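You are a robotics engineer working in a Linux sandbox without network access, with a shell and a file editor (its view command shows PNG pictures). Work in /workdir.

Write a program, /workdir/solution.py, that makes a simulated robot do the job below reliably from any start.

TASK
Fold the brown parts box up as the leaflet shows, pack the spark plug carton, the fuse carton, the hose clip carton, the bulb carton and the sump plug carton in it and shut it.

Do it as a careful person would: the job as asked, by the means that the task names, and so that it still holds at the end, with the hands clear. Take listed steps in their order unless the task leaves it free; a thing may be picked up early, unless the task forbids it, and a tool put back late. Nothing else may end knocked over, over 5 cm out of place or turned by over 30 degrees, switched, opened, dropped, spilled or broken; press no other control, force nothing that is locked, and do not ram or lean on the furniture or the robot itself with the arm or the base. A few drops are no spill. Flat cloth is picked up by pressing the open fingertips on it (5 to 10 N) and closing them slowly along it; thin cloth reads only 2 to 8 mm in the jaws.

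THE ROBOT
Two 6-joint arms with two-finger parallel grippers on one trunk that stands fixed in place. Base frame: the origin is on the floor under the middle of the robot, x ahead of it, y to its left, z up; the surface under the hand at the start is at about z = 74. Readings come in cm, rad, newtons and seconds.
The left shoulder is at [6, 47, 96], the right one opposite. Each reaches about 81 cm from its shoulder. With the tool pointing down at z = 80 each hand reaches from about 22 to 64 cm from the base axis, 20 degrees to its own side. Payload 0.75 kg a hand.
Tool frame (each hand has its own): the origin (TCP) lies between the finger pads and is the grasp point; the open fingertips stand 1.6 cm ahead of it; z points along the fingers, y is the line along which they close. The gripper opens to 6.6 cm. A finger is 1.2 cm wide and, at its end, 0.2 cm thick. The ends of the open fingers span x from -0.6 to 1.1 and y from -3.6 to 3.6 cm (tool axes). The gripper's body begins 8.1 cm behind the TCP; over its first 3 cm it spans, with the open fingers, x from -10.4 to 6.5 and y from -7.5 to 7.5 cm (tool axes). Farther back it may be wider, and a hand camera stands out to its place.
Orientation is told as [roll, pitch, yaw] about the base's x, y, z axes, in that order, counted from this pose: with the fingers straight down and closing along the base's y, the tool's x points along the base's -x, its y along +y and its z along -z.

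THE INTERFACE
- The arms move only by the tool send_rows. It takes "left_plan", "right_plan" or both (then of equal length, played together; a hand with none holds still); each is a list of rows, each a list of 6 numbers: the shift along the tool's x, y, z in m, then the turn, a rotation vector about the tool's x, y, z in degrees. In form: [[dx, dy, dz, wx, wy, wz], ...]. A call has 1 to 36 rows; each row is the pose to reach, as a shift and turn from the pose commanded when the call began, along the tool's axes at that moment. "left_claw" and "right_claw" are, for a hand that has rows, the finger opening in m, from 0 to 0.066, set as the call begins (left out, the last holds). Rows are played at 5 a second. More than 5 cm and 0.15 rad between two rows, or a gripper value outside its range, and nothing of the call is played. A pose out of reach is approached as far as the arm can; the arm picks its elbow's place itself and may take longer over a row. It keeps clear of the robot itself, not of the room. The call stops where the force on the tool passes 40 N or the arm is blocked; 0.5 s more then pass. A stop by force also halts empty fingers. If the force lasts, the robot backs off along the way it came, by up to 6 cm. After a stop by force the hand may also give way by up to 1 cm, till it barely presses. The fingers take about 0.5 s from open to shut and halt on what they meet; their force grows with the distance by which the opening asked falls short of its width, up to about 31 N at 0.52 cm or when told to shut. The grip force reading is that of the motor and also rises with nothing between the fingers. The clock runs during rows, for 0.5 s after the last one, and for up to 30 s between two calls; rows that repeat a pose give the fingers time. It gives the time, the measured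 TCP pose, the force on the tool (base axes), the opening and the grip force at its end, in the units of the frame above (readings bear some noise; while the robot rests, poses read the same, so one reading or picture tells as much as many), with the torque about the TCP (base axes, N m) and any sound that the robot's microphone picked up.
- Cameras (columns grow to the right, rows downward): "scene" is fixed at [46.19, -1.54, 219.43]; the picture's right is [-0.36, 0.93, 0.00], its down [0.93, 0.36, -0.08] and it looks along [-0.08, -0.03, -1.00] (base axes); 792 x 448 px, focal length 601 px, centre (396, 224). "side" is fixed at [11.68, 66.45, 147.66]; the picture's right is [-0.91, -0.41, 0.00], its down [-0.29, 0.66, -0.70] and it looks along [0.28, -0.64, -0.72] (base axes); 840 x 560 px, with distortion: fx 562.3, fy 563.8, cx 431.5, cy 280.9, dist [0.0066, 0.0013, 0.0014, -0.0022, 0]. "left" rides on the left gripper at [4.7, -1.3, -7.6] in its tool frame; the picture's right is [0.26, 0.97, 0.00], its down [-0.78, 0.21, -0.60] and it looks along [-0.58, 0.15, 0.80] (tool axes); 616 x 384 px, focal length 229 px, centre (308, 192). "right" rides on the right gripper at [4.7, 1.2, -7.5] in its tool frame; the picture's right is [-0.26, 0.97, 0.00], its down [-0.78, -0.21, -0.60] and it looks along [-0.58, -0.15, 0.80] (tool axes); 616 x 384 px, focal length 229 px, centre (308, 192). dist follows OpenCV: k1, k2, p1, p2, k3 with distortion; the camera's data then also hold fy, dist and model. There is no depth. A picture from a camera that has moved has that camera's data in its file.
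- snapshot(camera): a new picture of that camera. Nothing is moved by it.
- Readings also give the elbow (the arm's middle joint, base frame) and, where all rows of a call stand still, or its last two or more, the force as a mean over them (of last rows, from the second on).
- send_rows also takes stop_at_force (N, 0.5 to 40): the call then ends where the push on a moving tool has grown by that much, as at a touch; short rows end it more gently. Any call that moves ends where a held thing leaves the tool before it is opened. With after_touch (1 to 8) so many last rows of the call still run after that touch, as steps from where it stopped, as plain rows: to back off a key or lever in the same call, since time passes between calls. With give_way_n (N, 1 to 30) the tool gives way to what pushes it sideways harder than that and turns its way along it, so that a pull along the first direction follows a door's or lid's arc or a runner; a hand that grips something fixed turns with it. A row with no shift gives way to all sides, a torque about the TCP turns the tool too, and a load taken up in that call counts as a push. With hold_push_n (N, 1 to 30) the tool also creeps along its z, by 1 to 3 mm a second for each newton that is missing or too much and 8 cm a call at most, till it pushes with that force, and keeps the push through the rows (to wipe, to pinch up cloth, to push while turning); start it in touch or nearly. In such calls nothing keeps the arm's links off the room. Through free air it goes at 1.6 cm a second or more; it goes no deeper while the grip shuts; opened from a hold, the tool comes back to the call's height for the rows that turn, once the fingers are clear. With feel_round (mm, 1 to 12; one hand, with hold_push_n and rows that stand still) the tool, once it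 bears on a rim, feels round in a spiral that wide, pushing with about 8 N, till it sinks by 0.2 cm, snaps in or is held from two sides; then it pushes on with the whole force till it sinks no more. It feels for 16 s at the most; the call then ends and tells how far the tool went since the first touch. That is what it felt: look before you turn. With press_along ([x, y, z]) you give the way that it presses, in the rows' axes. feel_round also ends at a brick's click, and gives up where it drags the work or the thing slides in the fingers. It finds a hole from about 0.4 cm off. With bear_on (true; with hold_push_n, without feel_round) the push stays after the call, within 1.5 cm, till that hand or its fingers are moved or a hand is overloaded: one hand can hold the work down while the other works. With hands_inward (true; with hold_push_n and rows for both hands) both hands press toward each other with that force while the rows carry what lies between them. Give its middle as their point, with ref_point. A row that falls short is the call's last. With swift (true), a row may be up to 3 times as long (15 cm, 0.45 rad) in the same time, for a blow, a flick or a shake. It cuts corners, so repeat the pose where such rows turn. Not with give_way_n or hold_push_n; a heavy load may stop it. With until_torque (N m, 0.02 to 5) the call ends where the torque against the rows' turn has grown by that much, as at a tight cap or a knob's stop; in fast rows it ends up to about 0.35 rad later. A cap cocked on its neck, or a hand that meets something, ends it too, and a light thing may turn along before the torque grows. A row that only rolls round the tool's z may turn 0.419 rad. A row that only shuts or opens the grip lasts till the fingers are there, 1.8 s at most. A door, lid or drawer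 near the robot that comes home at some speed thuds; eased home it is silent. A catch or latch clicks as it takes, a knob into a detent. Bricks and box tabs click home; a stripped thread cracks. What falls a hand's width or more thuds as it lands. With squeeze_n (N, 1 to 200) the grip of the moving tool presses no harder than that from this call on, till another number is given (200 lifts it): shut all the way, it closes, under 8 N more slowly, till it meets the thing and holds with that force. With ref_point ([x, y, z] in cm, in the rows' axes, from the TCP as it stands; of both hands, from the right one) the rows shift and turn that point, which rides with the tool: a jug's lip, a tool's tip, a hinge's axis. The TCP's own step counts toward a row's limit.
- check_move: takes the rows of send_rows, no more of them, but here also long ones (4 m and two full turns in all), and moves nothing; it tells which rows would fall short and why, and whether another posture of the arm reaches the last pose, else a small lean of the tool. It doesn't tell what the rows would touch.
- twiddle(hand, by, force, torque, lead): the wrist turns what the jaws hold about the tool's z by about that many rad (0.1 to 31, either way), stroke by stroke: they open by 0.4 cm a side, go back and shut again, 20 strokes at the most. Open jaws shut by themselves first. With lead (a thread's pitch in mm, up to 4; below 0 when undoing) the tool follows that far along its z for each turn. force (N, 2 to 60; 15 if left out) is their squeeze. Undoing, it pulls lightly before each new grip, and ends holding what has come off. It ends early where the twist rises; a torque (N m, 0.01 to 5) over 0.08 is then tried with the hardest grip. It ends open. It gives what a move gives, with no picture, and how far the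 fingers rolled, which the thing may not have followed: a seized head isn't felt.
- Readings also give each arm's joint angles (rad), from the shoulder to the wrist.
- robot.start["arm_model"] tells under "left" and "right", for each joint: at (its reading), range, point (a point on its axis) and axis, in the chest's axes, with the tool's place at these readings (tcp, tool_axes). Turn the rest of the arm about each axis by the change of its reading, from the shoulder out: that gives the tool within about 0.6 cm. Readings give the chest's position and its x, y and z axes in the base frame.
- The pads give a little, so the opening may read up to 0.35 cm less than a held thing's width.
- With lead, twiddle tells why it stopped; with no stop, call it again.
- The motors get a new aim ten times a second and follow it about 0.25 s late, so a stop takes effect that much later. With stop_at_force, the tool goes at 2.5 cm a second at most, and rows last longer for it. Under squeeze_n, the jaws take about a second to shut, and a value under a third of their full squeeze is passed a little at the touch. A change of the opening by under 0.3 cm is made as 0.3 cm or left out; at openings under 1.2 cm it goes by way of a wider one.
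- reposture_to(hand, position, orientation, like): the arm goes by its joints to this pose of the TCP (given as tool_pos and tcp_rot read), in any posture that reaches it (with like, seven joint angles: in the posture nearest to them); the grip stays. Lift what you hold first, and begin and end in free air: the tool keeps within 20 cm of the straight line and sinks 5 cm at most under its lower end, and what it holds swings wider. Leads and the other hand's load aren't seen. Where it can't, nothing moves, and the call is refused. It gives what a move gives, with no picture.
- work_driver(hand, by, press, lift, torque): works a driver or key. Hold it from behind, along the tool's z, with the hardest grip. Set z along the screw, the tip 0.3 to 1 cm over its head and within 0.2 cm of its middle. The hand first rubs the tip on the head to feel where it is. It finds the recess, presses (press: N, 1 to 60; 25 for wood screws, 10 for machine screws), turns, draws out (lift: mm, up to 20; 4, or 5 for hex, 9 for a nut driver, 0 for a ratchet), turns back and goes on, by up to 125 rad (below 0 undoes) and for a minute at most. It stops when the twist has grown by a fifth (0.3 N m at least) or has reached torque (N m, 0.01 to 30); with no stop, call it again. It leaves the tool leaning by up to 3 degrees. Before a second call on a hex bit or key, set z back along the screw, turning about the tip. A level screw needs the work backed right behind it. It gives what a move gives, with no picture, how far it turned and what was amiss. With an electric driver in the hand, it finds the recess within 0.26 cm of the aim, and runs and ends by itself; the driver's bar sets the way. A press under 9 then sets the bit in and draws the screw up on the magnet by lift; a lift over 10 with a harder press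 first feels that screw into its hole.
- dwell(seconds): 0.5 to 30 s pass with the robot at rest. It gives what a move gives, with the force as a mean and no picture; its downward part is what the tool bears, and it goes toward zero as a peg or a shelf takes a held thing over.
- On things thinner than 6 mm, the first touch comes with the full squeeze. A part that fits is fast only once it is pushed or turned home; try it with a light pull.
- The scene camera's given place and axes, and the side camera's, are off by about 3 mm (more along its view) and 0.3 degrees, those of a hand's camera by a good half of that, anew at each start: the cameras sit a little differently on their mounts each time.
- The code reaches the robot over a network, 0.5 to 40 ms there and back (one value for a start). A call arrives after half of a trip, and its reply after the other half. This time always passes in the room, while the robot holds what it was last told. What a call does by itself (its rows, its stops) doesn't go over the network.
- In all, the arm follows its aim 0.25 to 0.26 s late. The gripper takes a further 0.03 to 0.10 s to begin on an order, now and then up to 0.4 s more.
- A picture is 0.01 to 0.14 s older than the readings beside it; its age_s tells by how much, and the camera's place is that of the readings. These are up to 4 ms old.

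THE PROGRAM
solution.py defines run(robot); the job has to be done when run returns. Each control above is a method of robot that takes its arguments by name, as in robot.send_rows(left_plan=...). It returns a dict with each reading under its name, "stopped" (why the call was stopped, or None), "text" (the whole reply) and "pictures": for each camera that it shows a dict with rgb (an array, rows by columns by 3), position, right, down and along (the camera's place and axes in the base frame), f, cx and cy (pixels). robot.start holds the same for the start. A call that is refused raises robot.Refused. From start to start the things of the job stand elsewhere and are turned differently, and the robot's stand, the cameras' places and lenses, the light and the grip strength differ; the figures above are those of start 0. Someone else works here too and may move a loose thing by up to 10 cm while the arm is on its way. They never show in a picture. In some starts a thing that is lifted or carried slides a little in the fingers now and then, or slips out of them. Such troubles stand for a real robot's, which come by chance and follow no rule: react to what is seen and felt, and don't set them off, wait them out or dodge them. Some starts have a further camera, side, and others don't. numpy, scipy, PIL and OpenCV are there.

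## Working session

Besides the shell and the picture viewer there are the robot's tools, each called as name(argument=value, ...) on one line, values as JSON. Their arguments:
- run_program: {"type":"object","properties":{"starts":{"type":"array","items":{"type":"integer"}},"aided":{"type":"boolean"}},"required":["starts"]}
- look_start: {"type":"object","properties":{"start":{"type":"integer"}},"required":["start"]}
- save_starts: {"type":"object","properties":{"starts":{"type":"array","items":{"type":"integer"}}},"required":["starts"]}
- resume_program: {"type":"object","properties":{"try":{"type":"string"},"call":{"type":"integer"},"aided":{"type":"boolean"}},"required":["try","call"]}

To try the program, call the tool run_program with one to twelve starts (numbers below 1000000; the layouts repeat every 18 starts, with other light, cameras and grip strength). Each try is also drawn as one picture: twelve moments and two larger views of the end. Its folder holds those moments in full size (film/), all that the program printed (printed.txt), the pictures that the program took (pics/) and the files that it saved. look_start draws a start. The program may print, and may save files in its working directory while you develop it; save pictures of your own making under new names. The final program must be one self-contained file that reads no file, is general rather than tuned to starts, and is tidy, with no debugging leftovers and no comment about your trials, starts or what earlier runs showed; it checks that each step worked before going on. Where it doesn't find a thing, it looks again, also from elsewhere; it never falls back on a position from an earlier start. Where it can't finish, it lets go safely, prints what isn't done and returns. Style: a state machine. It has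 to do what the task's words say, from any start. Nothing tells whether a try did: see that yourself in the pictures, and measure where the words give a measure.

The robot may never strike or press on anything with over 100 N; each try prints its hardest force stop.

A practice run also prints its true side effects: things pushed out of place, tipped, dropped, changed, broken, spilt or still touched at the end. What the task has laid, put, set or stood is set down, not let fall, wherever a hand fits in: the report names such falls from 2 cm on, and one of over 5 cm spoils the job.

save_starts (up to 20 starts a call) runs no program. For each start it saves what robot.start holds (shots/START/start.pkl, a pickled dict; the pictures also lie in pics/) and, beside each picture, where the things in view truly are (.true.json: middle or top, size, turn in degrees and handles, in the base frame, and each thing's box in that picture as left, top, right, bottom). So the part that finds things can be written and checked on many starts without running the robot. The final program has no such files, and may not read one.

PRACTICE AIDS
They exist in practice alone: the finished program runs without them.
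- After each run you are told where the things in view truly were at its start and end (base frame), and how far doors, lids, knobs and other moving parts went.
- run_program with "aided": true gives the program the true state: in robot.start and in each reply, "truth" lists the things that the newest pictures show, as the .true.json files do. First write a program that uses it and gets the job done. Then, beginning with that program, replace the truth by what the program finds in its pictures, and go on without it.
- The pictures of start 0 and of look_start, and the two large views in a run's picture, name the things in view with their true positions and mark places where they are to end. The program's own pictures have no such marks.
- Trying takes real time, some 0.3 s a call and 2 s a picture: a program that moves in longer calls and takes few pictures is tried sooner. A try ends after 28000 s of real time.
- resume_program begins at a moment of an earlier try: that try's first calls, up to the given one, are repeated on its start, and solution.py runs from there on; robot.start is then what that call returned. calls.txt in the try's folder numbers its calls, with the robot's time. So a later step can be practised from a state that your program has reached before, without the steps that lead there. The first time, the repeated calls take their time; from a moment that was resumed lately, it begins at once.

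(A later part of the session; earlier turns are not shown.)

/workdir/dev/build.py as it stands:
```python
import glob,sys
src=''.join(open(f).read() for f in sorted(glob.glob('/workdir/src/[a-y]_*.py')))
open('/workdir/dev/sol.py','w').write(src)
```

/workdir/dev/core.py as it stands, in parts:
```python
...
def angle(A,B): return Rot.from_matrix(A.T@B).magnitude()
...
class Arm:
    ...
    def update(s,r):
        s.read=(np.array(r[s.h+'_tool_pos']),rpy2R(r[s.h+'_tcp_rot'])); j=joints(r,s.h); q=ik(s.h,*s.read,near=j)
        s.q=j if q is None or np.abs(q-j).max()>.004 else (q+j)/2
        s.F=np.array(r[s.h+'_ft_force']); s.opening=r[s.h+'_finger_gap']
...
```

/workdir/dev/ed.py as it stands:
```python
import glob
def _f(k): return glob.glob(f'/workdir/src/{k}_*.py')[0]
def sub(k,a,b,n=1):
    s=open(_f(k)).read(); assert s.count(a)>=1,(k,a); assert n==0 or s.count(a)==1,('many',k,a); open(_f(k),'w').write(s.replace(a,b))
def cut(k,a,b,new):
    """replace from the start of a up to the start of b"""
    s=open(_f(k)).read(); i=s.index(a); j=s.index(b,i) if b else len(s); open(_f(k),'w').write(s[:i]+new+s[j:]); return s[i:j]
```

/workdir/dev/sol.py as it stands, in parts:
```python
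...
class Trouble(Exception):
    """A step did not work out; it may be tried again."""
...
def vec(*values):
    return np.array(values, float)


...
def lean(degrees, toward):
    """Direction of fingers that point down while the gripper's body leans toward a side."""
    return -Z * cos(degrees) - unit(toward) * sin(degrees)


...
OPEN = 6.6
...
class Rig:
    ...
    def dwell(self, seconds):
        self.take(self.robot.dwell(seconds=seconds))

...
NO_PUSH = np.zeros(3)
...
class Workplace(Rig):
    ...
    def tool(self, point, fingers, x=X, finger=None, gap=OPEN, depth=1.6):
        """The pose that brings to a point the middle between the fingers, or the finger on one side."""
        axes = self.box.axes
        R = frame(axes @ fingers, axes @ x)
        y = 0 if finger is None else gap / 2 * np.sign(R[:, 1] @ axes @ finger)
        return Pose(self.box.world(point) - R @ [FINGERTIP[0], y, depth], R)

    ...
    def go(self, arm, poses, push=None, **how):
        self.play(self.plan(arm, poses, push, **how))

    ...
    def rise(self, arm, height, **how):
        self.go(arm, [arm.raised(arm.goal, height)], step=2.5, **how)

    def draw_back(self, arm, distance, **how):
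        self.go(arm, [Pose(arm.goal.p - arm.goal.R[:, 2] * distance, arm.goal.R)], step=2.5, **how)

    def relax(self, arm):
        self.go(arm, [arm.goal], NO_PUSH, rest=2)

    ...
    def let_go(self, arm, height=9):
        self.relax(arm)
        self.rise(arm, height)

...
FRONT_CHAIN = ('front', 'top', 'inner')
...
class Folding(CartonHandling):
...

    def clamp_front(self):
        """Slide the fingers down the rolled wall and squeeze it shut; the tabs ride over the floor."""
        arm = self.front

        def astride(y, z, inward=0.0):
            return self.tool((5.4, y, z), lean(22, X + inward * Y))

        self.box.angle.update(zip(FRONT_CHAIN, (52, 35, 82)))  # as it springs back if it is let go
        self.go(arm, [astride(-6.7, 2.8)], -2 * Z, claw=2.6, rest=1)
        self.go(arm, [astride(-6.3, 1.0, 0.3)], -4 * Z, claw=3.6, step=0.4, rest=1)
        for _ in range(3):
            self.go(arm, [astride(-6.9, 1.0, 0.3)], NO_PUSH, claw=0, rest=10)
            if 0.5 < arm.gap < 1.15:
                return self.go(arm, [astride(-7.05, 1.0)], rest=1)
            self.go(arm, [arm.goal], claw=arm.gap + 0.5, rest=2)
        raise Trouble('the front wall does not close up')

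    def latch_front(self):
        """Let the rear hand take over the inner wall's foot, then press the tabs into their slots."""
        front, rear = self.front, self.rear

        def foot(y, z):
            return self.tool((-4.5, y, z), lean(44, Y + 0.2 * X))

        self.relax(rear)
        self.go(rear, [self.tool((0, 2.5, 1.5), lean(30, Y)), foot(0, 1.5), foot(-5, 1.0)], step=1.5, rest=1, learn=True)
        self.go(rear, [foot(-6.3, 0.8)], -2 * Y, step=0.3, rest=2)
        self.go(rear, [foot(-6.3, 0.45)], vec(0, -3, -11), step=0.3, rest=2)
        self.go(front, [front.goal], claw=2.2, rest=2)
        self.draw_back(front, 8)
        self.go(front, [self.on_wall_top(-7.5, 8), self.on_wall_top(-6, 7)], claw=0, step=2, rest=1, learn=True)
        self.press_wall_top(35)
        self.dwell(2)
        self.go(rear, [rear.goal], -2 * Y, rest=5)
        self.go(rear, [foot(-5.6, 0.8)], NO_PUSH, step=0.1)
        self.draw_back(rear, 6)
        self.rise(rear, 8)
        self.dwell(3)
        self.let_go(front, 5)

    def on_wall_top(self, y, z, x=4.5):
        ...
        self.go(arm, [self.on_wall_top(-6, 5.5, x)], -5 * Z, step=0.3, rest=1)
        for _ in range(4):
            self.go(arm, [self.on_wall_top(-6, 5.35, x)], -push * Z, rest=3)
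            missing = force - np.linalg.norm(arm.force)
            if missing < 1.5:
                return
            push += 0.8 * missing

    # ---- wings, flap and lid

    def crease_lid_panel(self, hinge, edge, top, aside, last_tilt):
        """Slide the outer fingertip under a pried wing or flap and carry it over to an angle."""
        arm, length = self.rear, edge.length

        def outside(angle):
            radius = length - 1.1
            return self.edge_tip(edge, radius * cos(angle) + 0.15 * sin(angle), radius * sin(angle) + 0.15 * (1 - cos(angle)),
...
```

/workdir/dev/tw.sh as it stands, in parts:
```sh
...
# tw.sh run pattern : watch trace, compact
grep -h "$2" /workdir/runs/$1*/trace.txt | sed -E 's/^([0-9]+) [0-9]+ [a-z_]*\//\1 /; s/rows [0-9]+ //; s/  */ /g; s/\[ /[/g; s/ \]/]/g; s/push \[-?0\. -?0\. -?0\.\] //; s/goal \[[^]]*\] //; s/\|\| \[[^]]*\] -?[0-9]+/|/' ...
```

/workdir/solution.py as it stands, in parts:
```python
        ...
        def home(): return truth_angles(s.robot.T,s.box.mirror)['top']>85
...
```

```bash
cd /workdir/dev; python - <<'E'
from ed import *
cut('f','    def clamp_front(self):','    # ---- wings, flap and lid','''    def clamp_front(self):
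        """Squeeze the rolled wall shut; the fingertips follow its foot down, and the tabs ride over the floor."""
        arm = self.front

        def astride(y, z, inward=0.3):
            return self.tool((5.4, y, z), lean(22, X + inward * Y))

        self.box.angle.update(zip(FRONT_CHAIN, (52, 35, 82)))  # as it springs back if it is let go
        self.go(arm, [astride(-6.7, 2.8, 0)], -2 * Z, claw=2.6, rest=1)
        self.go(arm, [astride(-6.35, 2.3)], -3 * Z, claw=3.3, step=0.4, rest=1)
        self.go(arm, [astride(-6.5, 1.7)], claw=2.2, step=0.3, rest=1)
        for _ in range(4):
            self.go(arm, [astride(-6.9, 1.0)], -2 * Z, claw=0, step=0.3, rest=7)
            if 0.5 < arm.gap < 1.15:
                return self.go(arm, [astride(-7.05, 1.0, 0)], -6 * Z, rest=1)
            self.go(arm, [astride(-6.6, 0.5 + 0.6 * arm.gap)], NO_PUSH, claw=min(arm.gap + 0.6, OPEN), rest=2)
        raise Trouble('the front wall does not close up')

    def latch_front(self):
        """Let the rear hand keep the tabs over their slots, while the front hand presses them home."""
        front, rear = self.front, self.rear

        def at_tab(y, z):
            return self.tool((-5.9, y, z), lean(44, Y + 0.2 * X))

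        self.relax(rear)
        self.go(rear, [self.tool((0, 2.5, 1.5), lean(30, Y)), at_tab(0, 1.5), at_tab(-5, 1.0)], step=1.5, rest=1, learn=True)
        self.go(rear, [at_tab(-6.6, 0.8)], -2 * Y, step=0.3, rest=2)
        self.go(rear, [at_tab(-6.6, 0.45)], vec(0, -5, -2), step=0.3, rest=2)
        self.go(rear, [rear.goal], vec(0, -5, -11), rest=2)
        self.go(front, [front.goal], NO_PUSH, claw=2.2, rest=2)
        self.draw_back(front, 8)
        self.go(front, [self.on_wall_top(-7.5, 8), self.on_wall_top(-6, 7)], claw=0, step=2, rest=1, learn=True)
        self.press_wall_top(13)
        self.go(rear, [at_tab(-6.6, 1.6)], -6 * Y, step=0.3, rest=2)
        self.press_wall_top(32)
        self.dwell(2)
        self.go(rear, [at_tab(-5, 1.8)], NO_PUSH, step=0.3)
        self.draw_back(rear, 6)
        self.rise(rear, 8)
        self.dwell(3)
        self.let_go(front, 5)

    def on_wall_top(self, y, z, x=4.5):
        return self.tool((x, y, z), lean(52, -Y))

    def press_wall_top(self, force, x=4.5):
        """Bear on the front wall's top with the fingers' flank, harder step by step, until the arm feels a force."""
        arm = self.front
        if not arm.push.any():
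            self.go(arm, [self.on_wall_top(-6, 5.5, x)], -5 * Z, step=0.3, rest=1)
        for _ in range(4):
            missing = force - np.linalg.norm(arm.force)
            if missing < 1.5:
                return
            self.go(arm, [self.on_wall_top(-6, 5.35, x)], (arm.push[2] - 0.75 * missing) * Z, rest=3)

''')
E
python build.py; cat /workdir/src/e_cartons.py; for s in 0 1 2 4 5 9; do echo == $s; sed -n '/^back_ears/,$p' ../runs/065_start$s/out.txt | grep -v "ground\|hold_down\|start_panel\|set_down\|transfer" | sed 's/  */ /g; s/box \[[^]]*\] [-0-9.]* //' | cut -c1-150 | tr '\n' ';' | cut -c1-3800; echo; done | head -c 12000
```

```text
# ---------------------------------------------------------------- handling the cartons

# Each carton's middle on the floor of the box, and the way its length lies. The rim of the floor
# stays free for the lid's wings and flap.
SLOTS = {'spark plug': (-3.9, -2.7, X), 'fuse': (4.8, -2.55, X), 'hose clip': (-5.0, 2.5, Y),
         'bulb': (-0.15, 2.6, Y), 'sump plug': (5.0, 2.6, Y)}
HALF_TURN = np.diag([-1.0, -1.0, 1.0])
Transfer = namedtuple('Transfer', 'cost arm grip gap source target')


def combine(outer, inner):
    return Pose(outer.p + outer.R @ inner.p, outer.R @ inner.R)


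def inverted(pose):
    return Pose(-pose.R.T @ pose.p, pose.R.T)


class CartonHandling(Workplace):
    """Picks cartons up and sets them down, on the bench or in the box."""

    def plan_transfer(self, carton, target, snug=0.1):
        """The best way to hold a carton so that it can be taken up and set down at a target."""
        obstacles, width, best = self.obstacles(carton), carton.size[1], Transfer(math.inf, *[None] * 5)

        def options(arm, pose, grip, gaps, limit):
            for each in (pose, Pose(pose.p, pose.R @ HALF_TURN)):
                tool = combine(each, grip)
                for gap in gaps:
                    crowding = self.crowding(arm, tool, gap, obstacles)
                    if crowding < limit:
                        strain = 0.15 * abs(arm.solve(tool)[5]) + max(0, np.linalg.norm(arm.wrist(tool)) - 56) / 3
                        yield 4 * max(crowding, 0) + strain + gaps[0] - gap, gap, each

        for pitch in (0, 15, -15, 30, -30):
            R = rot(Y * math.radians(pitch)) @ TOOL_DOWN
            grip = Pose(Z * (carton.size[2] / 2 - 0.75) + R @ (0.8 * Z - FINGERTIP), R)
            for arm in self.arms:
                picks = list(options(arm, carton.pose, grip, (min(width + 2.2, OPEN), width + 1.2), 0.1))
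                places = picks and list(options(arm, target, grip, (width + 0.5,), snug))
                if places:
                    pick, place = (min(each, key=lambda option: option[0]) for each in (picks, places))
                    cost = abs(pitch) / 25 + pick[0] + place[0]
                    if cost < best.cost:
                        best = Transfer(cost, arm, grip, pick[1], pick[2], place[2])
        return best if best.arm else None

    def travel(self, arm, pose, above, claw=None):
        """Go to some height above a pose, over whatever part of the box stands in between."""
        card, start = self.box.surface(), arm.goal
        way = np.linspace(start.p[:2], pose.p[:2], 20)
        beneath = card[cKDTree(way).query(card[:, :2])[0] < 8, 2]
        level = beneath.max(initial=TABLE + 2.5) + 4.5
        if start.p[2] < level:
            self.rise(arm, level - start.p[2])
        self.swing(arm, arm.raised(pose, max(above, level - pose.p[2])), claw=claw)
        self.go(arm, [arm.raised(pose, above)], step=2, rest=2, learn=True)

    def spot(self, arm, carton):
        """Locate a carton with a hand's camera near where it should be; tell how far off it was."""
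        picture, expected = self.hand_picture(arm), carton.pose.p
        pose, match = carton.fit(picture, carton.pose, 1.5, 20)
        if match > 0.55:
            carton.pose = pose
        elif not (carton.search(picture, self.bench & around(expected, 13))
                  or carton.search(self.scene_picture(), self.bench)):
            raise Trouble(f'the {carton.name} carton is not where it was')
        return np.linalg.norm(carton.pose.p - expected)

    def transfer(self, carton, plan):
        """Carry a carton as planned. False if it turns out to lie elsewhere, and is left alone."""
        arm, width = plan.arm, carton.size[1]
        self.stow_all(but=arm)
        carton.pose = plan.source
        self.travel(arm, combine(carton.pose, plan.grip), 7, plan.gap)
        if self.spot(arm, carton) > 1.2 or turn_between(carton.pose.R, plan.source.R) > 0.35:
            return False
        pick = combine(carton.pose, plan.grip)
        self.go(arm, [arm.raised(pick, 2.6)], step=2, rest=1, learn=True)
        self.settle(arm, 0.15)
        self.go(arm, [pick], step=0.7, rest=1)
        self.go(arm, [pick], claw=0, rest=4)
        if abs(arm.gap - width + 0.15) > 0.45:
            self.rise(arm, 7, claw=plan.gap)
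            return False
        held = combine(inverted(arm.pose), carton.pose)
        self.carrying = arm, pick
        self.travel(arm, combine(plan.target, plan.grip), 7)
        if arm.gap < width - 0.7:
            raise Trouble(f'the {carton.name} carton slipped out')
        self.set_down(carton, plan, held)
        return True

    def set_down(self, carton, plan, held):
        """Lower a held carton onto its target, allowing for how it now sits in the fingers."""
        arm, R = plan.arm, plan.target.R @ plan.grip.R
        held.p[1] = 0
        seen, match = carton.fit(self.hand_picture(arm), combine(arm.pose, held), 1.5, 15, arm.pose.R[:, 1])
        if match > 0.3:
            held = combine(inverted(arm.pose), seen)
        place = Pose(plan.target.p - R @ held.p - 0.05 * Z, R)
        self.go(arm, [arm.raised(place, 2.8)], step=1.5, rest=1, learn=True)
        self.settle(arm, 0.12)
        self.go(arm, [place], step=0.5, rest=2)
        self.carrying = None
        self.go(arm, [place], claw=carton.size[1] + 0.6, rest=3)
        self.go(arm, [arm.raised(place, 2.5)], step=0.8)
        self.rise(arm, 6, rest=1)
        carton.pose = plan.target
        self.spot(arm, carton)

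    def put_back(self):
        """Return a carton that is still in the fingers to where it was taken from."""
        (arm, pick), self.carrying = self.carrying, None
        if arm.gap > 1.5:
            self.travel(arm, pick, 4)
            self.go(arm, [pick], step=0.7, rest=2)

    def nearest_arm(self, carton):
        return self.arms[int(carton.pose.p[1] < 0)]

    def free_spots(self, carton, keep_free):
        """Poses on the bench with room for a carton and for fingers round it, nearest first."""
        taken = keep_free | ~self.bench | (MAP_X < PLATFORM_EDGE + 5)[:, None]
        for other in self.cartons:
            if other is not carton:
                taken |= around(other.pose.p, other.size[0] / 2 + 2)
        room = cv2.distanceTransform((~taken).astype(np.uint8), cv2.DIST_L2, 5) * MAP_CELL
        spots = MAP_POINTS[::4, ::4][room[::4, ::4] > carton.size[0] / 2 + 1]
        spots = spots[np.linalg.norm((spots - self.nearest_arm(carton).shoulder)[:, :2], axis=1) < 56]
        return spots[np.argsort(np.linalg.norm(spots - carton.pose.p, axis=1))] + Z * carton.size[2] / 2

    def set_aside(self, carton, keep_free):
        """Move a carton to a free spot, or slide it toward one if the fingers can't get round it."""
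        spots = self.free_spots(carton, keep_free)
        if not len(spots):
            raise Trouble(f'there is no room for the {carton.name} carton')
        for spot in spots[:9:2]:
            for axes in (carton.pose.R, np.eye(3)):
                plan = self.plan_transfer(carton, Pose(spot, axes))
                if plan:
                    return self.transfer(carton, plan)
        return self.slide(carton)

    def slide(self, carton):
        """Press a fingertip on a carton and draw it some way into the open."""
        arm = self.nearest_arm(carton)
        obstacles, top = self.obstacles(carton), carton.pose.p + Z * carton.size[2] / 2
        ways = [rot(Z * bearing) @ X for bearing in np.radians(np.arange(0, 360, 30))]

        def openness(shift):
            there = Pose(carton.pose.p + shift, carton.pose.R)
            points = carton.points(there)
            if not self.bench[map_index(points)].all():
                return -math.inf
            return min(obstacles.query(carton.points(Pose(carton.pose.p + shift / 3, there.R)))[0].min() * 3,
                       obstacles.query(points)[0].min(), points[:, 0].min() - PLATFORM_EDGE - 3,
                       (66 - np.linalg.norm((there.p - arm.shoulder)[:2])) / 2)

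        shift = max((8 * way for way in ways), key=openness)
        press = self.pressing(arm, [[top, top + shift]], obstacles)[0]
        self.stow_all(but=arm)
        self.travel(arm, press, 7, 0)
        before = carton.pose.p
        if self.spot(arm, carton) < 1.2:
            press = Pose(press.p + carton.pose.p - before, press.R)
            self.reach(arm, arm.raised(press, 1), 2, 0)
            self.go(arm, [press], step=0.3)
            self.play(arm.line([press], rest=2, push=-5 * Z))
            self.play(arm.line([Pose(press.p + shift, press.R)], step=0.7, rest=1, push=unit(shift) - 5 * Z))
            self.let_go(arm, 7)
            carton.pose = Pose(carton.pose.p + shift, carton.pose.R)
            self.spot(arm, carton)

    def clear_room(self, place):
        """Set aside the cartons that are in the way of the box at a place, or on its way there."""
        needed = self.room_needed(place)
        keep_free = needed | self.room_needed(PACKING_PLACE)
        for _ in range(3 * len(self.cartons)):
            in_the_way = [carton for carton in self.cartons
                          if carton not in self.packed and needed[map_index(carton.points())].any()]
            if not in_the_way:
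                return
            self.set_aside(in_the_way[0], keep_free)
        raise Trouble('cartons are still in the way')

    def bring_box_to(self, place, slack=1.0):
        for _ in range(4):
            self.clear_room(place)
            if self.is_at(place, slack):
                return
            self.drag_box(place)
        raise Trouble('the box does not slide to its place')

    def lies_inside(self, carton):
        local = self.box.local(carton.points())
        return abs(local[:, 0]).max() < 9.2 and -5.2 < local[:, 1].min() and local[:, 1].max() < 6.9

    def pack_carton(self, carton):
        x, y, along = SLOTS[carton.name]
        for _ in range(5):
            slot = Pose(self.box.world((x, y, CARD + carton.size[2] / 2)), frame(Z, self.box.axes @ along))
            plan = self.plan_transfer(carton, slot, snug=0.7)
            if plan is None:
                self.set_aside(carton, self.room_needed(PACKING_PLACE))
            elif self.transfer(carton, plan):
                self.look()
                if self.lies_inside(carton):
                    return self.packed.append(carton)
        raise Trouble(f'the {carton.name} carton does not go into the box')


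== 0
back_ears @417 t=697; sweep_back_ear[1, 156] @423 t=705; look@433 err [-0.07 0.53] 1.1 near back ear=98(99.6); sweep_back_ear[-1, 156] @433 t=731; look@442 err [-0.06 0.51] 0.9 far back ear=95(93.9);lid_panels @445 t=762; look@448 err [-0.1 0.5] 0.9 ; drag_box @448 t=762; look@453 err [-0. 0.51] 0.8 ; look@461 err [-0.01 0.48] 1.1 ; look@466 err [0.01 0.45] 1.1 ; look@486 err [0.03 0.47] 0.1 near wing=18(19.4); crease_lid_panel['near wing', 150] @486 t=805; look@497 err [-0.1 0.51] 0.2 near wing=104(93.7); look@514 err [-0.06 0.45] 0.8 near wing=104(93.7) far wing=18(19.4); crease_lid_panel['far wing', 150] @514 t=848; look@525 err [-0.01 0.47] 0.7 far wing=96(95.7); look@539 err [-0.06 0.46] 0.8 flap=18(17.5); crease_lid_panel['flap', 124] @539 t=889; look@550 err [-0.07 0.5 ] 0.7 top=87(93.9) flap=76(76.6);back_wall @552 t=914; drag_box @552 t=914; look@557 err [-0.07 0.48] 0.8 top=86(93.7); look@565 err [-0.01 0.4 ] 0.7 top=87(93.7); look@570 err [-0.02 0.43] 0.7 top=86(93.7); lift_lid @576 t=940; raise_back @592 t=957; look@611 err [0.01 0.41] 0.6 top=85(93.6) back=43(43.1) lid=0(14.4);pack @611 t=987; pack_carton['spark plug'] @611 t=987; spot@616 moved 0.3 spark plug [29.9 44.01 75.15] [9. 2.3 2.3] err [-1. 0.41 0.05] 2 tilt 0; spot@632 moved 0.1 spark plug [39.72 5.17 75.45] [9. 2.3 2.3] err [-0.08 0.47 0.05] 1 tilt 0; look@634 err [0.02 0.45] 0.6 top=85(93.5) lid=0(14.4) near front ear=82(89.6); pack_carton['fuse'] @634 t=1018; spot@637 moved 0.4 fuse [55.75 34.05 75. ] [7. 2.8 2. ] err [-0.75 0.85 0. ] 1 tilt 0; spot@655 moved 0.2 fuse [30.78 4.89 75.3 ] [7. 2.8 2. ] err [-0.02 0.29 0. ] 2 tilt 0; look@657 err [-0.03 0.47] 0.3 top=85(93.5) lid=0(14.4) near front ear=82(89.6) far front ear=82(89.6); pack_carton['hose clip'] @657 t=1046; spot@660 moved 0.3 hose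 clip [41.94 42.22 75.2 ] [6.5 3.4 2.4] err [-0.86 0.62 0. ] 1 tilt 0; spot@677 moved 0.0 hose clip [40.85 0.16 75.5 ] [6.5 3.4 2.4] err [0.15 0.46 0. ] -0 tilt 0; look@679 err [0. 0.39] 0.3 top=85(93.5) lid=0(14.4) near front ear=82(89.6); pack_carton['bulb'] @679 t=1074; spot@684 moved 0.5 bulb [ 56.12 -33.83 75.1 ] [6. 3.4 2.2] err [0.42 0.67 0. ] 2 tilt 0; spot@701 moved 0.2 bulb [36.08 0.12 75.4 ] [6. 3.4 2.2] err [0.08 0.62 0. ] 1 tilt 0; look@703 err [-0.01 0.41] 0.3 top=85(93.5); pack_carton['sump plug'] @703 t=1115; spot@707 moved 0.2 sump plug [ 38.91 -45.55 75.1 ] [5.5 4. 2.2] err [0.41 0.45 0. ] 1 tilt 0; spot@723 moved 0.3 sump plug [30.94 0.07 75.4 ] [5.5 4. 2.2] err [0.04 0.27 0. ] 4 tilt 0; look@725 err [0.01 0.49] 0.2 top=85(93.5) near front ear=82(89.6);shut @725 t=1147; close_lid @727 t=1156;The box is folded, packed and shut.;end @802 t=1221 real 2204 cpu 47;

== 1
back_ears @345 t=582; sweep_back_ear[1, 156] @351 t=591; look@361 err [0.09 0.08] 0.0 near back ear=100(99.9); sweep_back_ear[-1, 156] @361 t=617; look@372 err [0.13 0.05] 0.1 far back ear=93(91.7);lid_panels @375 t=649; look@378 err [0.07 0.03] 0.1 ; look@383 err [0.08 0.02] 0.1 ; look@403 err [0.18 0.05] 0.2 near wing=18(19.2); crease_lid_panel['near wing', 150] @403 t=679; look@414 err [0.12 0.09] 0.2 near wing=103(92.8); look@431 err [0.14 0.02] 0.1 near wing=103(92.8) far wing=20(20.2); crease_lid_panel['far wing', 150] @431 t=722; look@442 err [0.18 0.05] 0.1 far wing=91(95.7); look@458 err [0.15 0.08] 0.0 flap=21(20.8); crease_lid_panel['flap', 124] @458 t=766; look@469 err [0.14 0.14] 0.0 flap=75(75.9);back_wall @471 t=790; drag_box @471 t=790; look@476 err [0.08 0.01] 0.1 ; look@484 err [0.12 0.03] 0.2 near front ear=83(89.6); look@489 err [0.13 0.01] 0.2 near front ear=82(89.6); lift_lid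 @492 t=812; raise_back @508 t=829; look@527 err [ 0.1 -0.04] 0.4 back=43(43.3) lid=0(13.5) near front ear=82(89.6);pack @527 t=859; pack_carton['spark plug'] @527 t=859; spot@532 moved 0.1 spark plug [29.91 43.84 75.15] [9. 2.3 2.3] err [-0.09 -0.06 0.05] -0 tilt 0; spot@545 moved 0.1 spark plug [39.66 5.03 75.45] [9. 2.3 2.3] err [0.06 0.03 0.05] -1 tilt 0; look@547 err [ 0.09 -0.02] 0.4 lid=0(13.5); pack_carton['fuse'] @547 t=887; spot@550 moved 0.1 fuse [59.9 33.99 75. ] [7. 2.8 2. ] err [-0.1 0.19 0. ] 1 tilt 0; spot@569 moved 0.1 fuse [31.04 4.94 75.3 ] [7. 2.8 2. ] err [0.14 0.24 0. ] 3 tilt 0; look@571 err [0.06 0.02] 0.4 top=85(91.9) lid=0(13.5) near front ear=82(89.6) far front ear=82(89.6); pack_carton['hose clip'] @571 t=916; spot@574 moved 0.1 hose clip [48.08 33.92 75.2 ] [6.5 3.4 2.4] err [0.18 0.02 0. ] 0 tilt 0; spot@591 moved 0.7 hose clip [40.48 -0.49 75.5 ] [6.5 3.4 2.4] err [0.28 0.11 0. ] -2 tilt 0; look@593 err [ 0.08 -0.01] 0.4 top=84(91.9) lid=0(13.5) far front ear=82(89.6); pack_carton['bulb'] @593 t=942; spot@598 moved 0.1 bulb [ 39.95 -43.95 75.1 ] [6. 3.4 2.2] err [0.45 0.15 0. ] -0 tilt 0; spot@614 moved 0.3 bulb [36.27 0.07 75.4 ] [6. 3.4 2.2] err [0.17 0.07 0. ] -3 tilt 0; look@616 err [0.13 0.01] 0.5 top=84(91.9) far front ear=82(89.6); pack_carton['sump plug'] @616 t=981; spot@620 moved 0.1 sump plug [ 48.11 -35.98 75.1 ] [5.5 4. 2.2] err [0.31 0.12 0. ] 0 tilt 0; spot@637 moved 0.4 sump plug [30.87 -0.07 75.4 ] [5.5 4. 2.2] err [-0.13 -0.07 0. ] 1 tilt 0; look@639 err [ 0.14 -0.01] 0.5 top=84(91.9);shut @639 t=1017; close_lid @641 t=1026;The box is folded, packed and shut.;end @710 t=1090 real 2064 cpu 42;

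== 2
back_ears @301 t=542; sweep_back_ear[1, 156] @308 t=551; look@317 err [-0.07 0.23] 0.2 near back ear=100(99.9); sweep_back_ear[-1, 156] @317 t=576; look@326 err [-0.06 0.23] 0.1 far back ear=93(93.4);lid_panels @329 t=607; look@332 err [-0.14 0.19] 0.1 ; drag_box @332 t=607; look@337 err [-0.1 0.17] 0.1 ; look@345 err [-0.12 0.23] 0.6 ; look@350 err [-0.1 0.21] 0.6 ; look@370 err [-0.09 0.21] 0.7 near wing=18(18.6); crease_lid_panel['near wing', 150] @370 t=652; look@381 err [-0.17 0.14] 0.7 near wing=101(91.8); look@397 err [-0.09 0.19] 0.4 near wing=101(91.8) far wing=21(19.0); crease_lid_panel['far wing', 150] @397 t=694; look@408 err [-0.04 0.17] 0.3 far wing=96(96.5); look@424 err [-0.07 0.2 ] 0.3 flap=18(18.5); crease_lid_panel['flap', 124] @424 t=738; look@435 err [-0.07 0.21] 0.3 flap=74(75.2);back_wall @437 t=762; set_aside['sump plug'] @437 t=762; spot@443 moved 0.1 sump plug [ 33.73 -35.81 75.1 ] [5.5 4. 2.2] err [0.13 0.09 0. ] -1 tilt 0; spot@459 moved 0.2 sump plug [ 33.86 -44.13 75.1 ] [5.5 4. 2.2] err [0.16 0.07 0. ] -0 tilt 0; drag_box @459 t=794; look@464 err [-0.04 0.21] 0.4 ; look@472 err [-0.11 0.22] 0.1 ; look@477 err [-0.07 0.19] 0.0 near front ear=82(89.6); lift_lid @480 t=822; raise_back @496 t=839; look@515 err [-0.1 0.15] -0.2 back=44(43.8) lid=0(12.6);pack @515 t=869; pack_carton['spark plug'] @515 t=869; spot@520 moved 0.4 spark plug [26.62 41.83 75.15] [9. 2.3 2.3] err [-0.38 0.03 0.05] 0 tilt 0; spot@536 moved 0.2 spark plug [39.92 5.47 75.45] [9. 2.3 2.3] err [-0.08 0.17 0.05] -1 tilt 0; look@538 err [-0.09 0.2 ] -0.2 lid=0(12.6); pack_carton['fuse'] @538 t=901; spot@541 moved 0.6 fuse [42.43 44.65 75. ] [7. 2.8 2. ] err [-0.37 0.05 0. ] 0 tilt 0; spot@557 moved 0.1 fuse [31.16 5.18 75.3 ] [7. 2.8 2. ] err [-0.04 0.18 0. ] -1 tilt 0;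 look@559 err [-0.04 0.27] 0.6 lid=0(12.6); pack_carton['hose clip'] @559 t=928; spot@562 moved 0.4 hose clip [53.99 31.83 75.2 ] [6.5 3.4 2.4] err [-0.21 0.13 0. ] 1 tilt 0; spot@572 moved 6.8 hose clip [47.77 29.19 75.2 ] [6.5 3.4 2.4] err [-0.23 0.09 0. ] -1 tilt 0; spot@575 moved 0.1 hose clip [47.71 29.24 75.2 ] [6.5 3.4 2.4] err [-0.29 0.14 0. ] 0 tilt 0; spot@591 moved 0.1 hose clip [40.83 0.39 75.5 ] [6.5 3.4 2.4] err [-0.07 -0.11 0. ] 0 tilt 0; look@593 err [-0.05 0.27] 0.6 lid=0(12.6); pack_carton['bulb'] @593 t=969; spot@598 moved 0.6 bulb [ 44.35 -40.91 75.1 ] [6. 3.4 2.2] err [0.15 0.09 0. ] -2 tilt 0; spot@615 moved 0.2 bulb [36.12 -0.06 75.4 ] [6. 3.4 2.2] err [-0.28 0.14 0. ] 2 tilt 0; look@617 err [-0.07 0.23] 0.5 ; pack_carton['sump plug'] @617 t=1009; spot@621 moved 0.1 sump plug [ 33.95 -44.16 75.1 ] [5.5 4. 2.2] err [0.25 0.04 0. ] -0 tilt 0; spot@637 moved 0.3 sump plug [30.61 0.25 75.4 ] [5.5 4. 2.2] err [-0.19 0.05 0. ] 0 tilt 0; look@639 err [-0.05 0.21] 0.6 ;shut @639 t=1041; close_lid @641 t=1050;The box is folded, packed and shut.;end @707 t=1112 real 2054 cpu 45;

== 4
back_ears @313 t=526; sweep_back_ear[1, 156] @318 t=533; look@328 err [0.8 0.71] -0.2 near back ear=101(99.4); sweep_back_ear[-1, 156] @328 t=559; look@337 err [0.73 0.67] -0.1 far back ear=96(95.6);lid_panels @340 t=589; look@343 err [0.63 0.69] 0.1 ; drag_box @343 t=589; look@348 err [0.77 0.69] -0.2 ; look@356 err [0.74 0.69] -0.2 ; look@361 err [0.79 0.67] -0.2 ; look@383 err [0.8 0.68] 0.3 near wing=14(15.8); crease_lid_panel['near wing', 150] @383 t=634; look@394 err [0.74 0.72] 0.2 near wing=106(94.6); look@411 err [0.79 0.68] -0.0 near wing=105(94.5) far wing=17(17.2); crease_lid_panel['far wing', 150] @411 t=676; look@422 err [0.81 0.68] -0.2 near wing=104(94.5) far wing=98(96.7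); look@438 err [0.81 0.69] 0.1 flap=19(18.7) near wing=104(94.5); crease_lid_panel['flap', 124] @438 t=720; look@449 err [0.83 0.73] 0.0 top=87(93.9) flap=75(76.2) near wing=104(94.5);back_wall @451 t=744; drag_box @451 t=744; look@456 err [0.79 0.68] 0.0 top=87(93.7) near wing=104(94.5); look@464 err [0.63 0.62] -0.1 top=87(93.7) near wing=104(94.5); look@469 err [0.65 0.59] -0.1 top=85(93.7) near front ear=82(89.6) near wing=103(94.5); lift_lid @472 t=767; raise_back @488 t=783; look@507 err [0.7 0.55] 0.6 top=85(93.6) back=43(43.3) lid=0(13.2) near front ear=82(89.6) near wing=104(94.5);pack @507 t=813; pack_carton['spark plug'] @507 t=813; spot@512 moved 0.1 spark plug [49.9 34. 75.15] [9. 2.3 2.3] err [0.2 0.5 0.05] 0 tilt 0; spot@529 moved 0.1 spark plug [39.66 5.38 75.45] [9. 2.3 2.3] err [0.66 0.58 0.05] 1 tilt 0; look@531 err [0.71 0.63] 0.6 top=85(93.6) lid=0(13.2) near front ear=82(89.6) near wing=104(94.5) far front ear=82(89.6); pack_carton['fuse'] @531 t=844; spot@534 moved 1.0 fuse [26.7 43.97 75. ] [7. 2.8 2. ] err [-0.2 0.17 0. ] 1 tilt 0; spot@547 moved 0.1 fuse [30.89 5.09 75.3 ] [7. 2.8 2. ] err [0.69 0.49 0. ] 0 tilt 0; look@549 err [0.75 0.65] 0.4 top=84(93.6) lid=0(13.2) near front ear=81(89.6) near wing=105(94.5) far front ear=82(89.6); pack_carton['hose clip'] @549 t=867; spot@552 moved 0.1 hose clip [60.28 37.99 75.2 ] [6.5 3.4 2.4] err [0.28 0.69 0. ] 2 tilt 0; spot@569 moved 0.7 hose clip [40.87 -0.41 75.5 ] [6.5 3.4 2.4] err [0.87 0.09 0. ] 1 tilt 0; look@571 err [0.75 0.67] 0.4 top=84(93.6) near front ear=81(89.6) near wing=105(94.5) far front ear=82(89.6); pack_carton['bulb'] @571 t=894; set_aside['bulb'] @571 t=894; slide['bulb'] @571 t=894; spot@576 moved 0.2 bulb [ 25.33 -44.93 75.1 ] [6. 3.4 2.2] err [0.93 0.37 0. ] -1 tilt 0; spot@586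 moved 0.4 bulb [ 32.29 -48.51 75.1 ] [6. 3.4 2.2] err [0.99 0.39 0. ] 2 tilt 0; spot@589 moved 0.1 bulb [ 32.4 -48.45 75.1 ] [6. 3.4 2.2] err [1.1 0.45 0. ] 0 tilt 0; spot@602 moved 0.2 bulb [35.99 0.34 75.4 ] [6. 3.4 2.2] err [0.89 0.54 0. ] -0 tilt 0; look@604 err [0.76 0.67] 0.4 top=84(93.6) near front ear=81(89.6) near wing=106(94.4) far front ear=82(89.6); pack_carton['sump plug'] @604 t=945; spot@608 moved 0.1 sump plug [ 43.6 -39.81 75.1 ] [5.5 4. 2.2] err [1. 0.49 0. ] -1 tilt 0; spot@624 moved 0.1 sump plug [30.88 0.14 75.4 ] [5.5 4. 2.2] err [0.68 0.54 0. ] 0 tilt 0; look@626 err [0.78 0.7 ] 0.3 top=84(93.6) near front ear=81(89.6) near wing=106(94.4) far front ear=82(89.6);shut @626 t=976; close_lid @628 t=985;The box is folded, packed and shut.;end @694 t=1046 real 1990 cpu 44;

== 5
back_ears @314 t=542; sweep_back_ear[1, 156] @320 t=550; look@329 err [-0.07 0.25] -0.1 near back ear=101(98.5); sweep_back_ear[-1, 156] @329 t=574; look@338 err [-0.16 0.25] -0.1 far back ear=95(94.7);lid_panels @341 t=605; look@344 err [-0.14 0.23] -0.1 ; look@349 err [-0.15 0.24] -0.1 ; look@367 err [-0.15 0.21] 0.1 near wing=18(17.8); crease_lid_panel['near wing', 150] @367 t=633; look@378 err [-0.23 0.27] 0.1 near wing=102(91.3); look@395 err [-0.24 0.22] -0.2 near wing=102(91.3) far wing=
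```

```bash
cd /workdir/dev; for s in 0 4; do echo == $s; grep -h "close_lid" ../runs/065_start$s/trace.txt | sed -E 's/^([0-9]+) [0-9]+ [a-z_]*\/close_lid/\1/; s/rows [0-9]+ //; s/  */ /g; s/\[ /[/g; s/ \]/]/g; s/push \[-?0\. -?0\. -?0\.\] //; s/ gap [0-9.]*//' | cut -c1-170 | tail -n 22; done; for s in 1 2 5 9; do echo == $s;  grep -h "close_lid" ../runs/065_start$s/trace.txt | sed -E 's/^([0-9]+) .* \|\|/\1/' | tail -n 12 | tr '\n' ';'; echo; done
```

```text
== 0
736 l goal [-0.25 -7.26 7.99] off [-0.29 -0.07 0.33] F [0.51 0.39 -1.5] || [0.02 0.49] -0 42 -0 76 94 96 99 93
739 l goal [-0.25 -7.26 7.99] off [0.1 0.03 -0.06] F [0.01 0.5 0.] || [0.02 0.49] -0 42 -0 76 94 96 99 93
742 l goal [-0.25 -7.26 6.49] off [0.25 0.13 0.14] F [3.39 -5.17 10.8] push [0. 0. -5.] || [0.02 0.49] -0 42 -0 76 94 96 99 93
745 l goal [-0.25 -7.26 6.34] off [0.17 0.23 0.28] F [4.31 -4.09 12.8] push [0. 0. -6.4] || [-0.08 0.59] -0 42 -0 76 94 96 99 93
748 l goal [-0.25 -7.26 6.34] off [0.16 0.23 0.28] F [3.38 -5.67 13.5] push [0. 0. -7.91] || [-0.08 0.59] -0 42 -0 76 94 96 99 93
751 r goal [-0.25 29.9 15.17] off [-0.08 -0. -0.14] F [-0.2 0.1 -0.1] || [-0.08 0.59] -0 42 -0 76 94 96 99 93
754 r goal [-0.25 29.9 7.17] off [-0.01 -0.02 -0.05] F [-0.41 -0.39 1.5] || [-0.08 0.59] -0 42 -0 76 94 96 99 93
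757 r goal [-0.25 9.25 17.04] off [0.52 -0.15 -0.3] F [2.37 3.35 -0.5] push [-0. -1. 0.] || [-0.08 0.59] -0 42 5 76 94 96 99 93
760 r goal [-0.25 0.47 13.54] off [-0.01 0.63 -0.92] F [2.2 4.65 0.2] push [0. 0. -2.] || [-0.08 0.59] -0 91 52 76 94 96 99 93
763 l goal [-0.25 -7.26 6.34] off [0.16 0.23 0.24] F [3.7 -4.88 6.6] || [-0.08 0.59] -0 91 52 76 94 96 99 93
766 l goal [-0.25 -9.62 8.18] off [-0.08 -0.15 -0.11] F [-1.66 1.74 -1.8] || [0.02 0.29] -0 91 51 76 94 96 99 95
769 l goal [-0.25 -7.51 14.91] off [0.06 -0.08 -0.2] F [-0.49 0.51 -1.3] || [-0.18 0.19] -1 91 50 71 94 96 99 95
772 l goal [-0.25 -6. 12.52] off [-0.09 -0.05 0.09] F [2.11 -4.05 1.5] push [0. 1. 0.] || [-0.18 0.19] -1 89 52 107 94 96 99 94
775 l goal [-0.25 -7.42 7.76] off [-0.06 -0.09 0.05] F [-0.24 -1.7 0.9] push [0. 1. 0.] || [-0.18 0.29] -1 87 82 93 94 96 99 94
775 r goal [-0.25 -1.82 9.84] off [0.06 0.58 -0.92] F [1.8 4.56 0.9] push [0. 0. -2.5] || [-0.18 0.29] -1 87 82 93 94 96 99 94
778 r goal [-0.25 -2.14 8.8] off [0.08 0.53 -0.8] F [1.89 4.16 1.4] push [0. 0. -2.5] || [-0.18 0.39] -1 88 87 92 94 95 99 94
781 l goal [-0.25 -7.42 7.76] off [0.02 -0.17 -0.04] F [-0.6 -0.19 0.4] || [-0.18 0.39] -1 88 87 92 94 95 99 94
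784 l goal [-0.25 -10.39 9.62] off [-0.05 -0.13 -0.05] F [-1.48 0.93 -1.8] || [-0.18 0.39] -1 88 87 92 94 95 99 94
787 r goal [-0.25 -2.4 7.02] off [0.02 0.39 -0.41] F [2.62 5.45 6.3] push [0. 0. -2.5] || [-0.18 0.39] -1 90 92 88 94 95 99 94
790 r goal [-0.25 -2.4 7.02] off [0.03 0.37 -0.49] F [0.6 4.59 7.9] push [-0. -1. -7.] || [-0.18 0.29] -1 90 92 88 94 95 99 94
796 r goal [-0.25 -2.4 7.02] off [0.06 0.21 -0.46] F [2.5 4.45 2.1] || [-0.18 0.29] -1 90 92 88 94 95 99 94
799 r goal [-0.25 -2.4 19.02] off [0.1 0.17 -0.45] F [-0.1 -0.2 -1.6] || [-0.18 0.29] -1 88 92 88 94 95 99 94
== 4
631 l goal [-0.25 -7.26 11.99] off [0.14 0.01 -0.12] F [0.69 -1. 1.2] || [0.78 0.7] -0 43 0 76 94 96 99 95
634 l goal [-0.25 -7.26 7.99] off [0.12 0.02 -0.33] F [0.5 -0.6 1.] || [0.78 0.7] -0 43 0 76 94 96 99 95
637 l goal [-0.25 -7.26 6.49] off [0.3 -0.01 0.09] F [3.27 -5.62 11.6] push [0. 0. -5.] || [0.78 0.7] -0 42 0 76 94 96 99 95
640 l goal [-0.25 -7.26 6.34] off [0.28 0.05 0.21] F [2.86 -6.92 13.5] push [0. 0. -6.4] || [0.68 0.8] -0 42 0 76 94 96 99 95
643 r goal [-0.25 29.81 15.5] off [0.11 0.11 -0.15] F [-1.3 0.71 1.3] || [0.68 0.8] -0 42 0 76 94 96 99 95
646 r goal [-0.25 29.81 7.5] off [0.09 0.06 -0.23] F [0.81 1.3 1.8] || [0.68 0.8] -0 42 0 76 94 96 99 95
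649 r goal [-0.25 9.25 17.04] off [0.26 -0.01 -0.13] F [1.42 2.89 0.7] push [0. -1. 0.] || [0.68 0.8] -0 42 5 76 94 96 99 95
652 r goal [-0.25 0.47 13.54] off [-0.24 0.59 -0.5] F [2.03 4.79 1.6] push [0. 0. -2.] || [0.68 0.8] -0 91 50 76 94 96 99 95
655 l goal [-0.25 -7.26 6.34] off [0.11 0.17 0.2] F [2.39 -2.11 4.8] || [0.68 0.8] -0 91 50 76 94 96 99 95
658 l goal [-0.25 -9.62 8.18] off [-0.07 -0.07 -0.07] F [-0.59 1.1 -2.2] || [0.68 0.7] -0 91 50 76 94 96 99 97
661 l goal [-0.25 -7.51 14.91] off [0.14 -0.19 -0.16] F [0.4 0.2 -2.4] || [0.68 0.6] -0 91 50 76 94 96 99 97
664 l goal [-0.25 -6. 12.52] off [0.2 0.07 0.1] F [2.49 -2.42 1.8] push [-0. 1. 0.] || [0.68 0.6] -0 90 51 105 94 96 99 96
667 l goal [-0.25 -7.42 7.76] off [0.19 -0.08 -0.11] F [-0.71 -1.3 0.8] push [-0. 1. 0.] || [0.68 0.7] -0 87 79 98 94 96 99 96
667 r goal [-0.25 -1.82 9.84] off [-0.12 0.56 -0.44] F [1.92 3.99 0.6] push [0. 0. -2.5] || [0.68 0.7] -0 87 79 98 94 96 99 96
670 r goal [-0.25 -2.14 8.8] off [-0.13 0.54 -0.41] F [2.23 4.39 2.] push [0. 0. -2.5] || [0.68 0.7] -0 87 85 93 94 96 99 96
673 l goal [-0.25 -7.42 7.76] off [0.22 -0.12 -0.18] F [1.1 -0.01 1.1] || [0.68 0.7] -0 87 85 93 94 96 99 96
676 l goal [-0.25 -10.39 9.62] off [0.08 -0.07 -0.07] F [-1.1 0.11 -1.8] || [0.68 0.7] -0 87 85 93 94 96 99 96
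679 r goal [-0.25 -2.4 7.02] off [-0.12 0.46 -0.44] F [1.92 3.49 1.9] push [0. 0. -2.5] || [0.68 0.7] -0 89 94 86 94 96 99 96
682 r goal [-0.25 -2.4 7.02] off [-0.08 0.36 -0.4] F [-0.08 4. 5.4] push [0. -1. -7.] || [0.68 0.7] -0 89 94 86 94 96 99 96
688 r goal [-0.25 -2.4 7.02] off [-0.09 0.21 -0.5] F [-0.3 -0.5 0.8] || [0.68 0.7] -0 90 93 87 94 96 99 96
691 r goal [-0.25 -2.4 19.02] off [0.2 0.13 -0.07] F [-0.1 0.4 -1.2] || [0.78 0.7] -0 88 94 86 94 96 99 96
== 1
674 [ 0.04 -0.01] 0 90 50 76 93 96 99 92;677 [ 0.04 -0.11] -1 90 49 71 93 96 99 92;680 [ 0.04 -0.11] -1 89 51 106 93 96 99 92;683 [-0.06  0.2 ] 0 87 80 94 92 96 99 92;683 [-0.06  0.2 ] 0 87 80 94 92 96 99 92;686 [-0.06  0.2 ] 0 87 85 92 92 96 99 92;689 [-0.06  0.2 ] 0 87 85 92 92 96 99 92;692 [-0.06  0.2 ] 0 87 85 92 92 96 99 92;695 [-0.06  0.2 ] 0 89 94 86 92 96 99 92;698 [-0.06  0.2 ] 0 90 93 87 92 96 99 92;704 [0.04 0.19] 0 90 93 87 92 96 99 92;707 [0.04 0.19] 0 90 93 87 92 96 99 92;
== 2
671 [-0.14  0.11] -1 91 50 75 92 96 99 94;674 [-0.25  0.01] -1 91 48 66 92 96 99 94;677 [-0.45  0.02] -1 91 48 100 92 96 99 93;680 [-0.46 -1.08] 1 90 67 112 92 96 99 93;680 [-0.46 -1.08] 1 90 67 112 92 96 99 93;683 [-0.35 -0.18] 0 87 85 97 92 96 99 93;686 [-0.35 -0.08] 0 87 85 94 92 96 99 93;689 [-0.35 -0.08] 0 87 85 92 92 96 99 93;692 [-0.35 -0.08] 0 89 93 87 92 96 99 93;695 [-0.35 -0.08] 0 89 94 86 92 96 99 93;701 [-0.35 -0.08] 0 89 94 86 92 96 99 93;704 [-0.35 -0.08] 0 88 94 86 92 96 99 93;
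== 5
674 [-0.26  0.34] -0 91 49 76 91 96 98 95;677 [-0.26  0.24] -0 91 49 76 91 96 98 95;680 [-0.26  0.24] -0 91 50 101 91 96 98 95;683 [-0.26  0.34] -0 87 79 96 91 96 98 95;683 [-0.26  0.34] -0 87 79 96 91 96 98 95;686 [-0.26  0.34] -0 87 85 93 91 96 98 95;689 [-0.26  0.34] -0 87 85 93 91 96 98 95;692 [-0.26  0.34] -0 87 85 93 91 96 98 95;695 [-0.26  0.34] -0 88 94 86 91 96 98 95;698 [-0.26  0.34] -0 88 94 86 91 96 98 95;704 [-0.26  0.34] -0 88 94 86 91 96 98 95;707 [-0.26  0.34] -0 88 94 86 91 96 98 95;
== 9
652 [-0.3   0.18] 0 91 49 74 93 96 97 95;655 [-0.3   0.08] 0 91 49 74 93 96 97 95;658 [-0.3   0.08] 0 90 50 103 93 96 97 95;661 [-0.3   0.18] 0 87 79 94 93 96 97 95;661 [-0.3   0.18] 0 87 79 94 93 96 97 95;664 [-0.3   0.18] 0 87 84 93 93 96 97 95;667 [-0.3   0.18] 0 87 84 93 93 96 97 95;670 [-0.3   0.18] 0 87 84 93 93 96 97 95;673 [-0.3   0.18] 0 88 94 86 93 96 97 95;676 [-0.3   0.18] 0 88 94 86 93 96 97 95;682 [-0.3   0.18] 0 88 94 85 93 96 97 95;685 [-0.3   0.18] 0 88 94 85 93 96 97 95;
```

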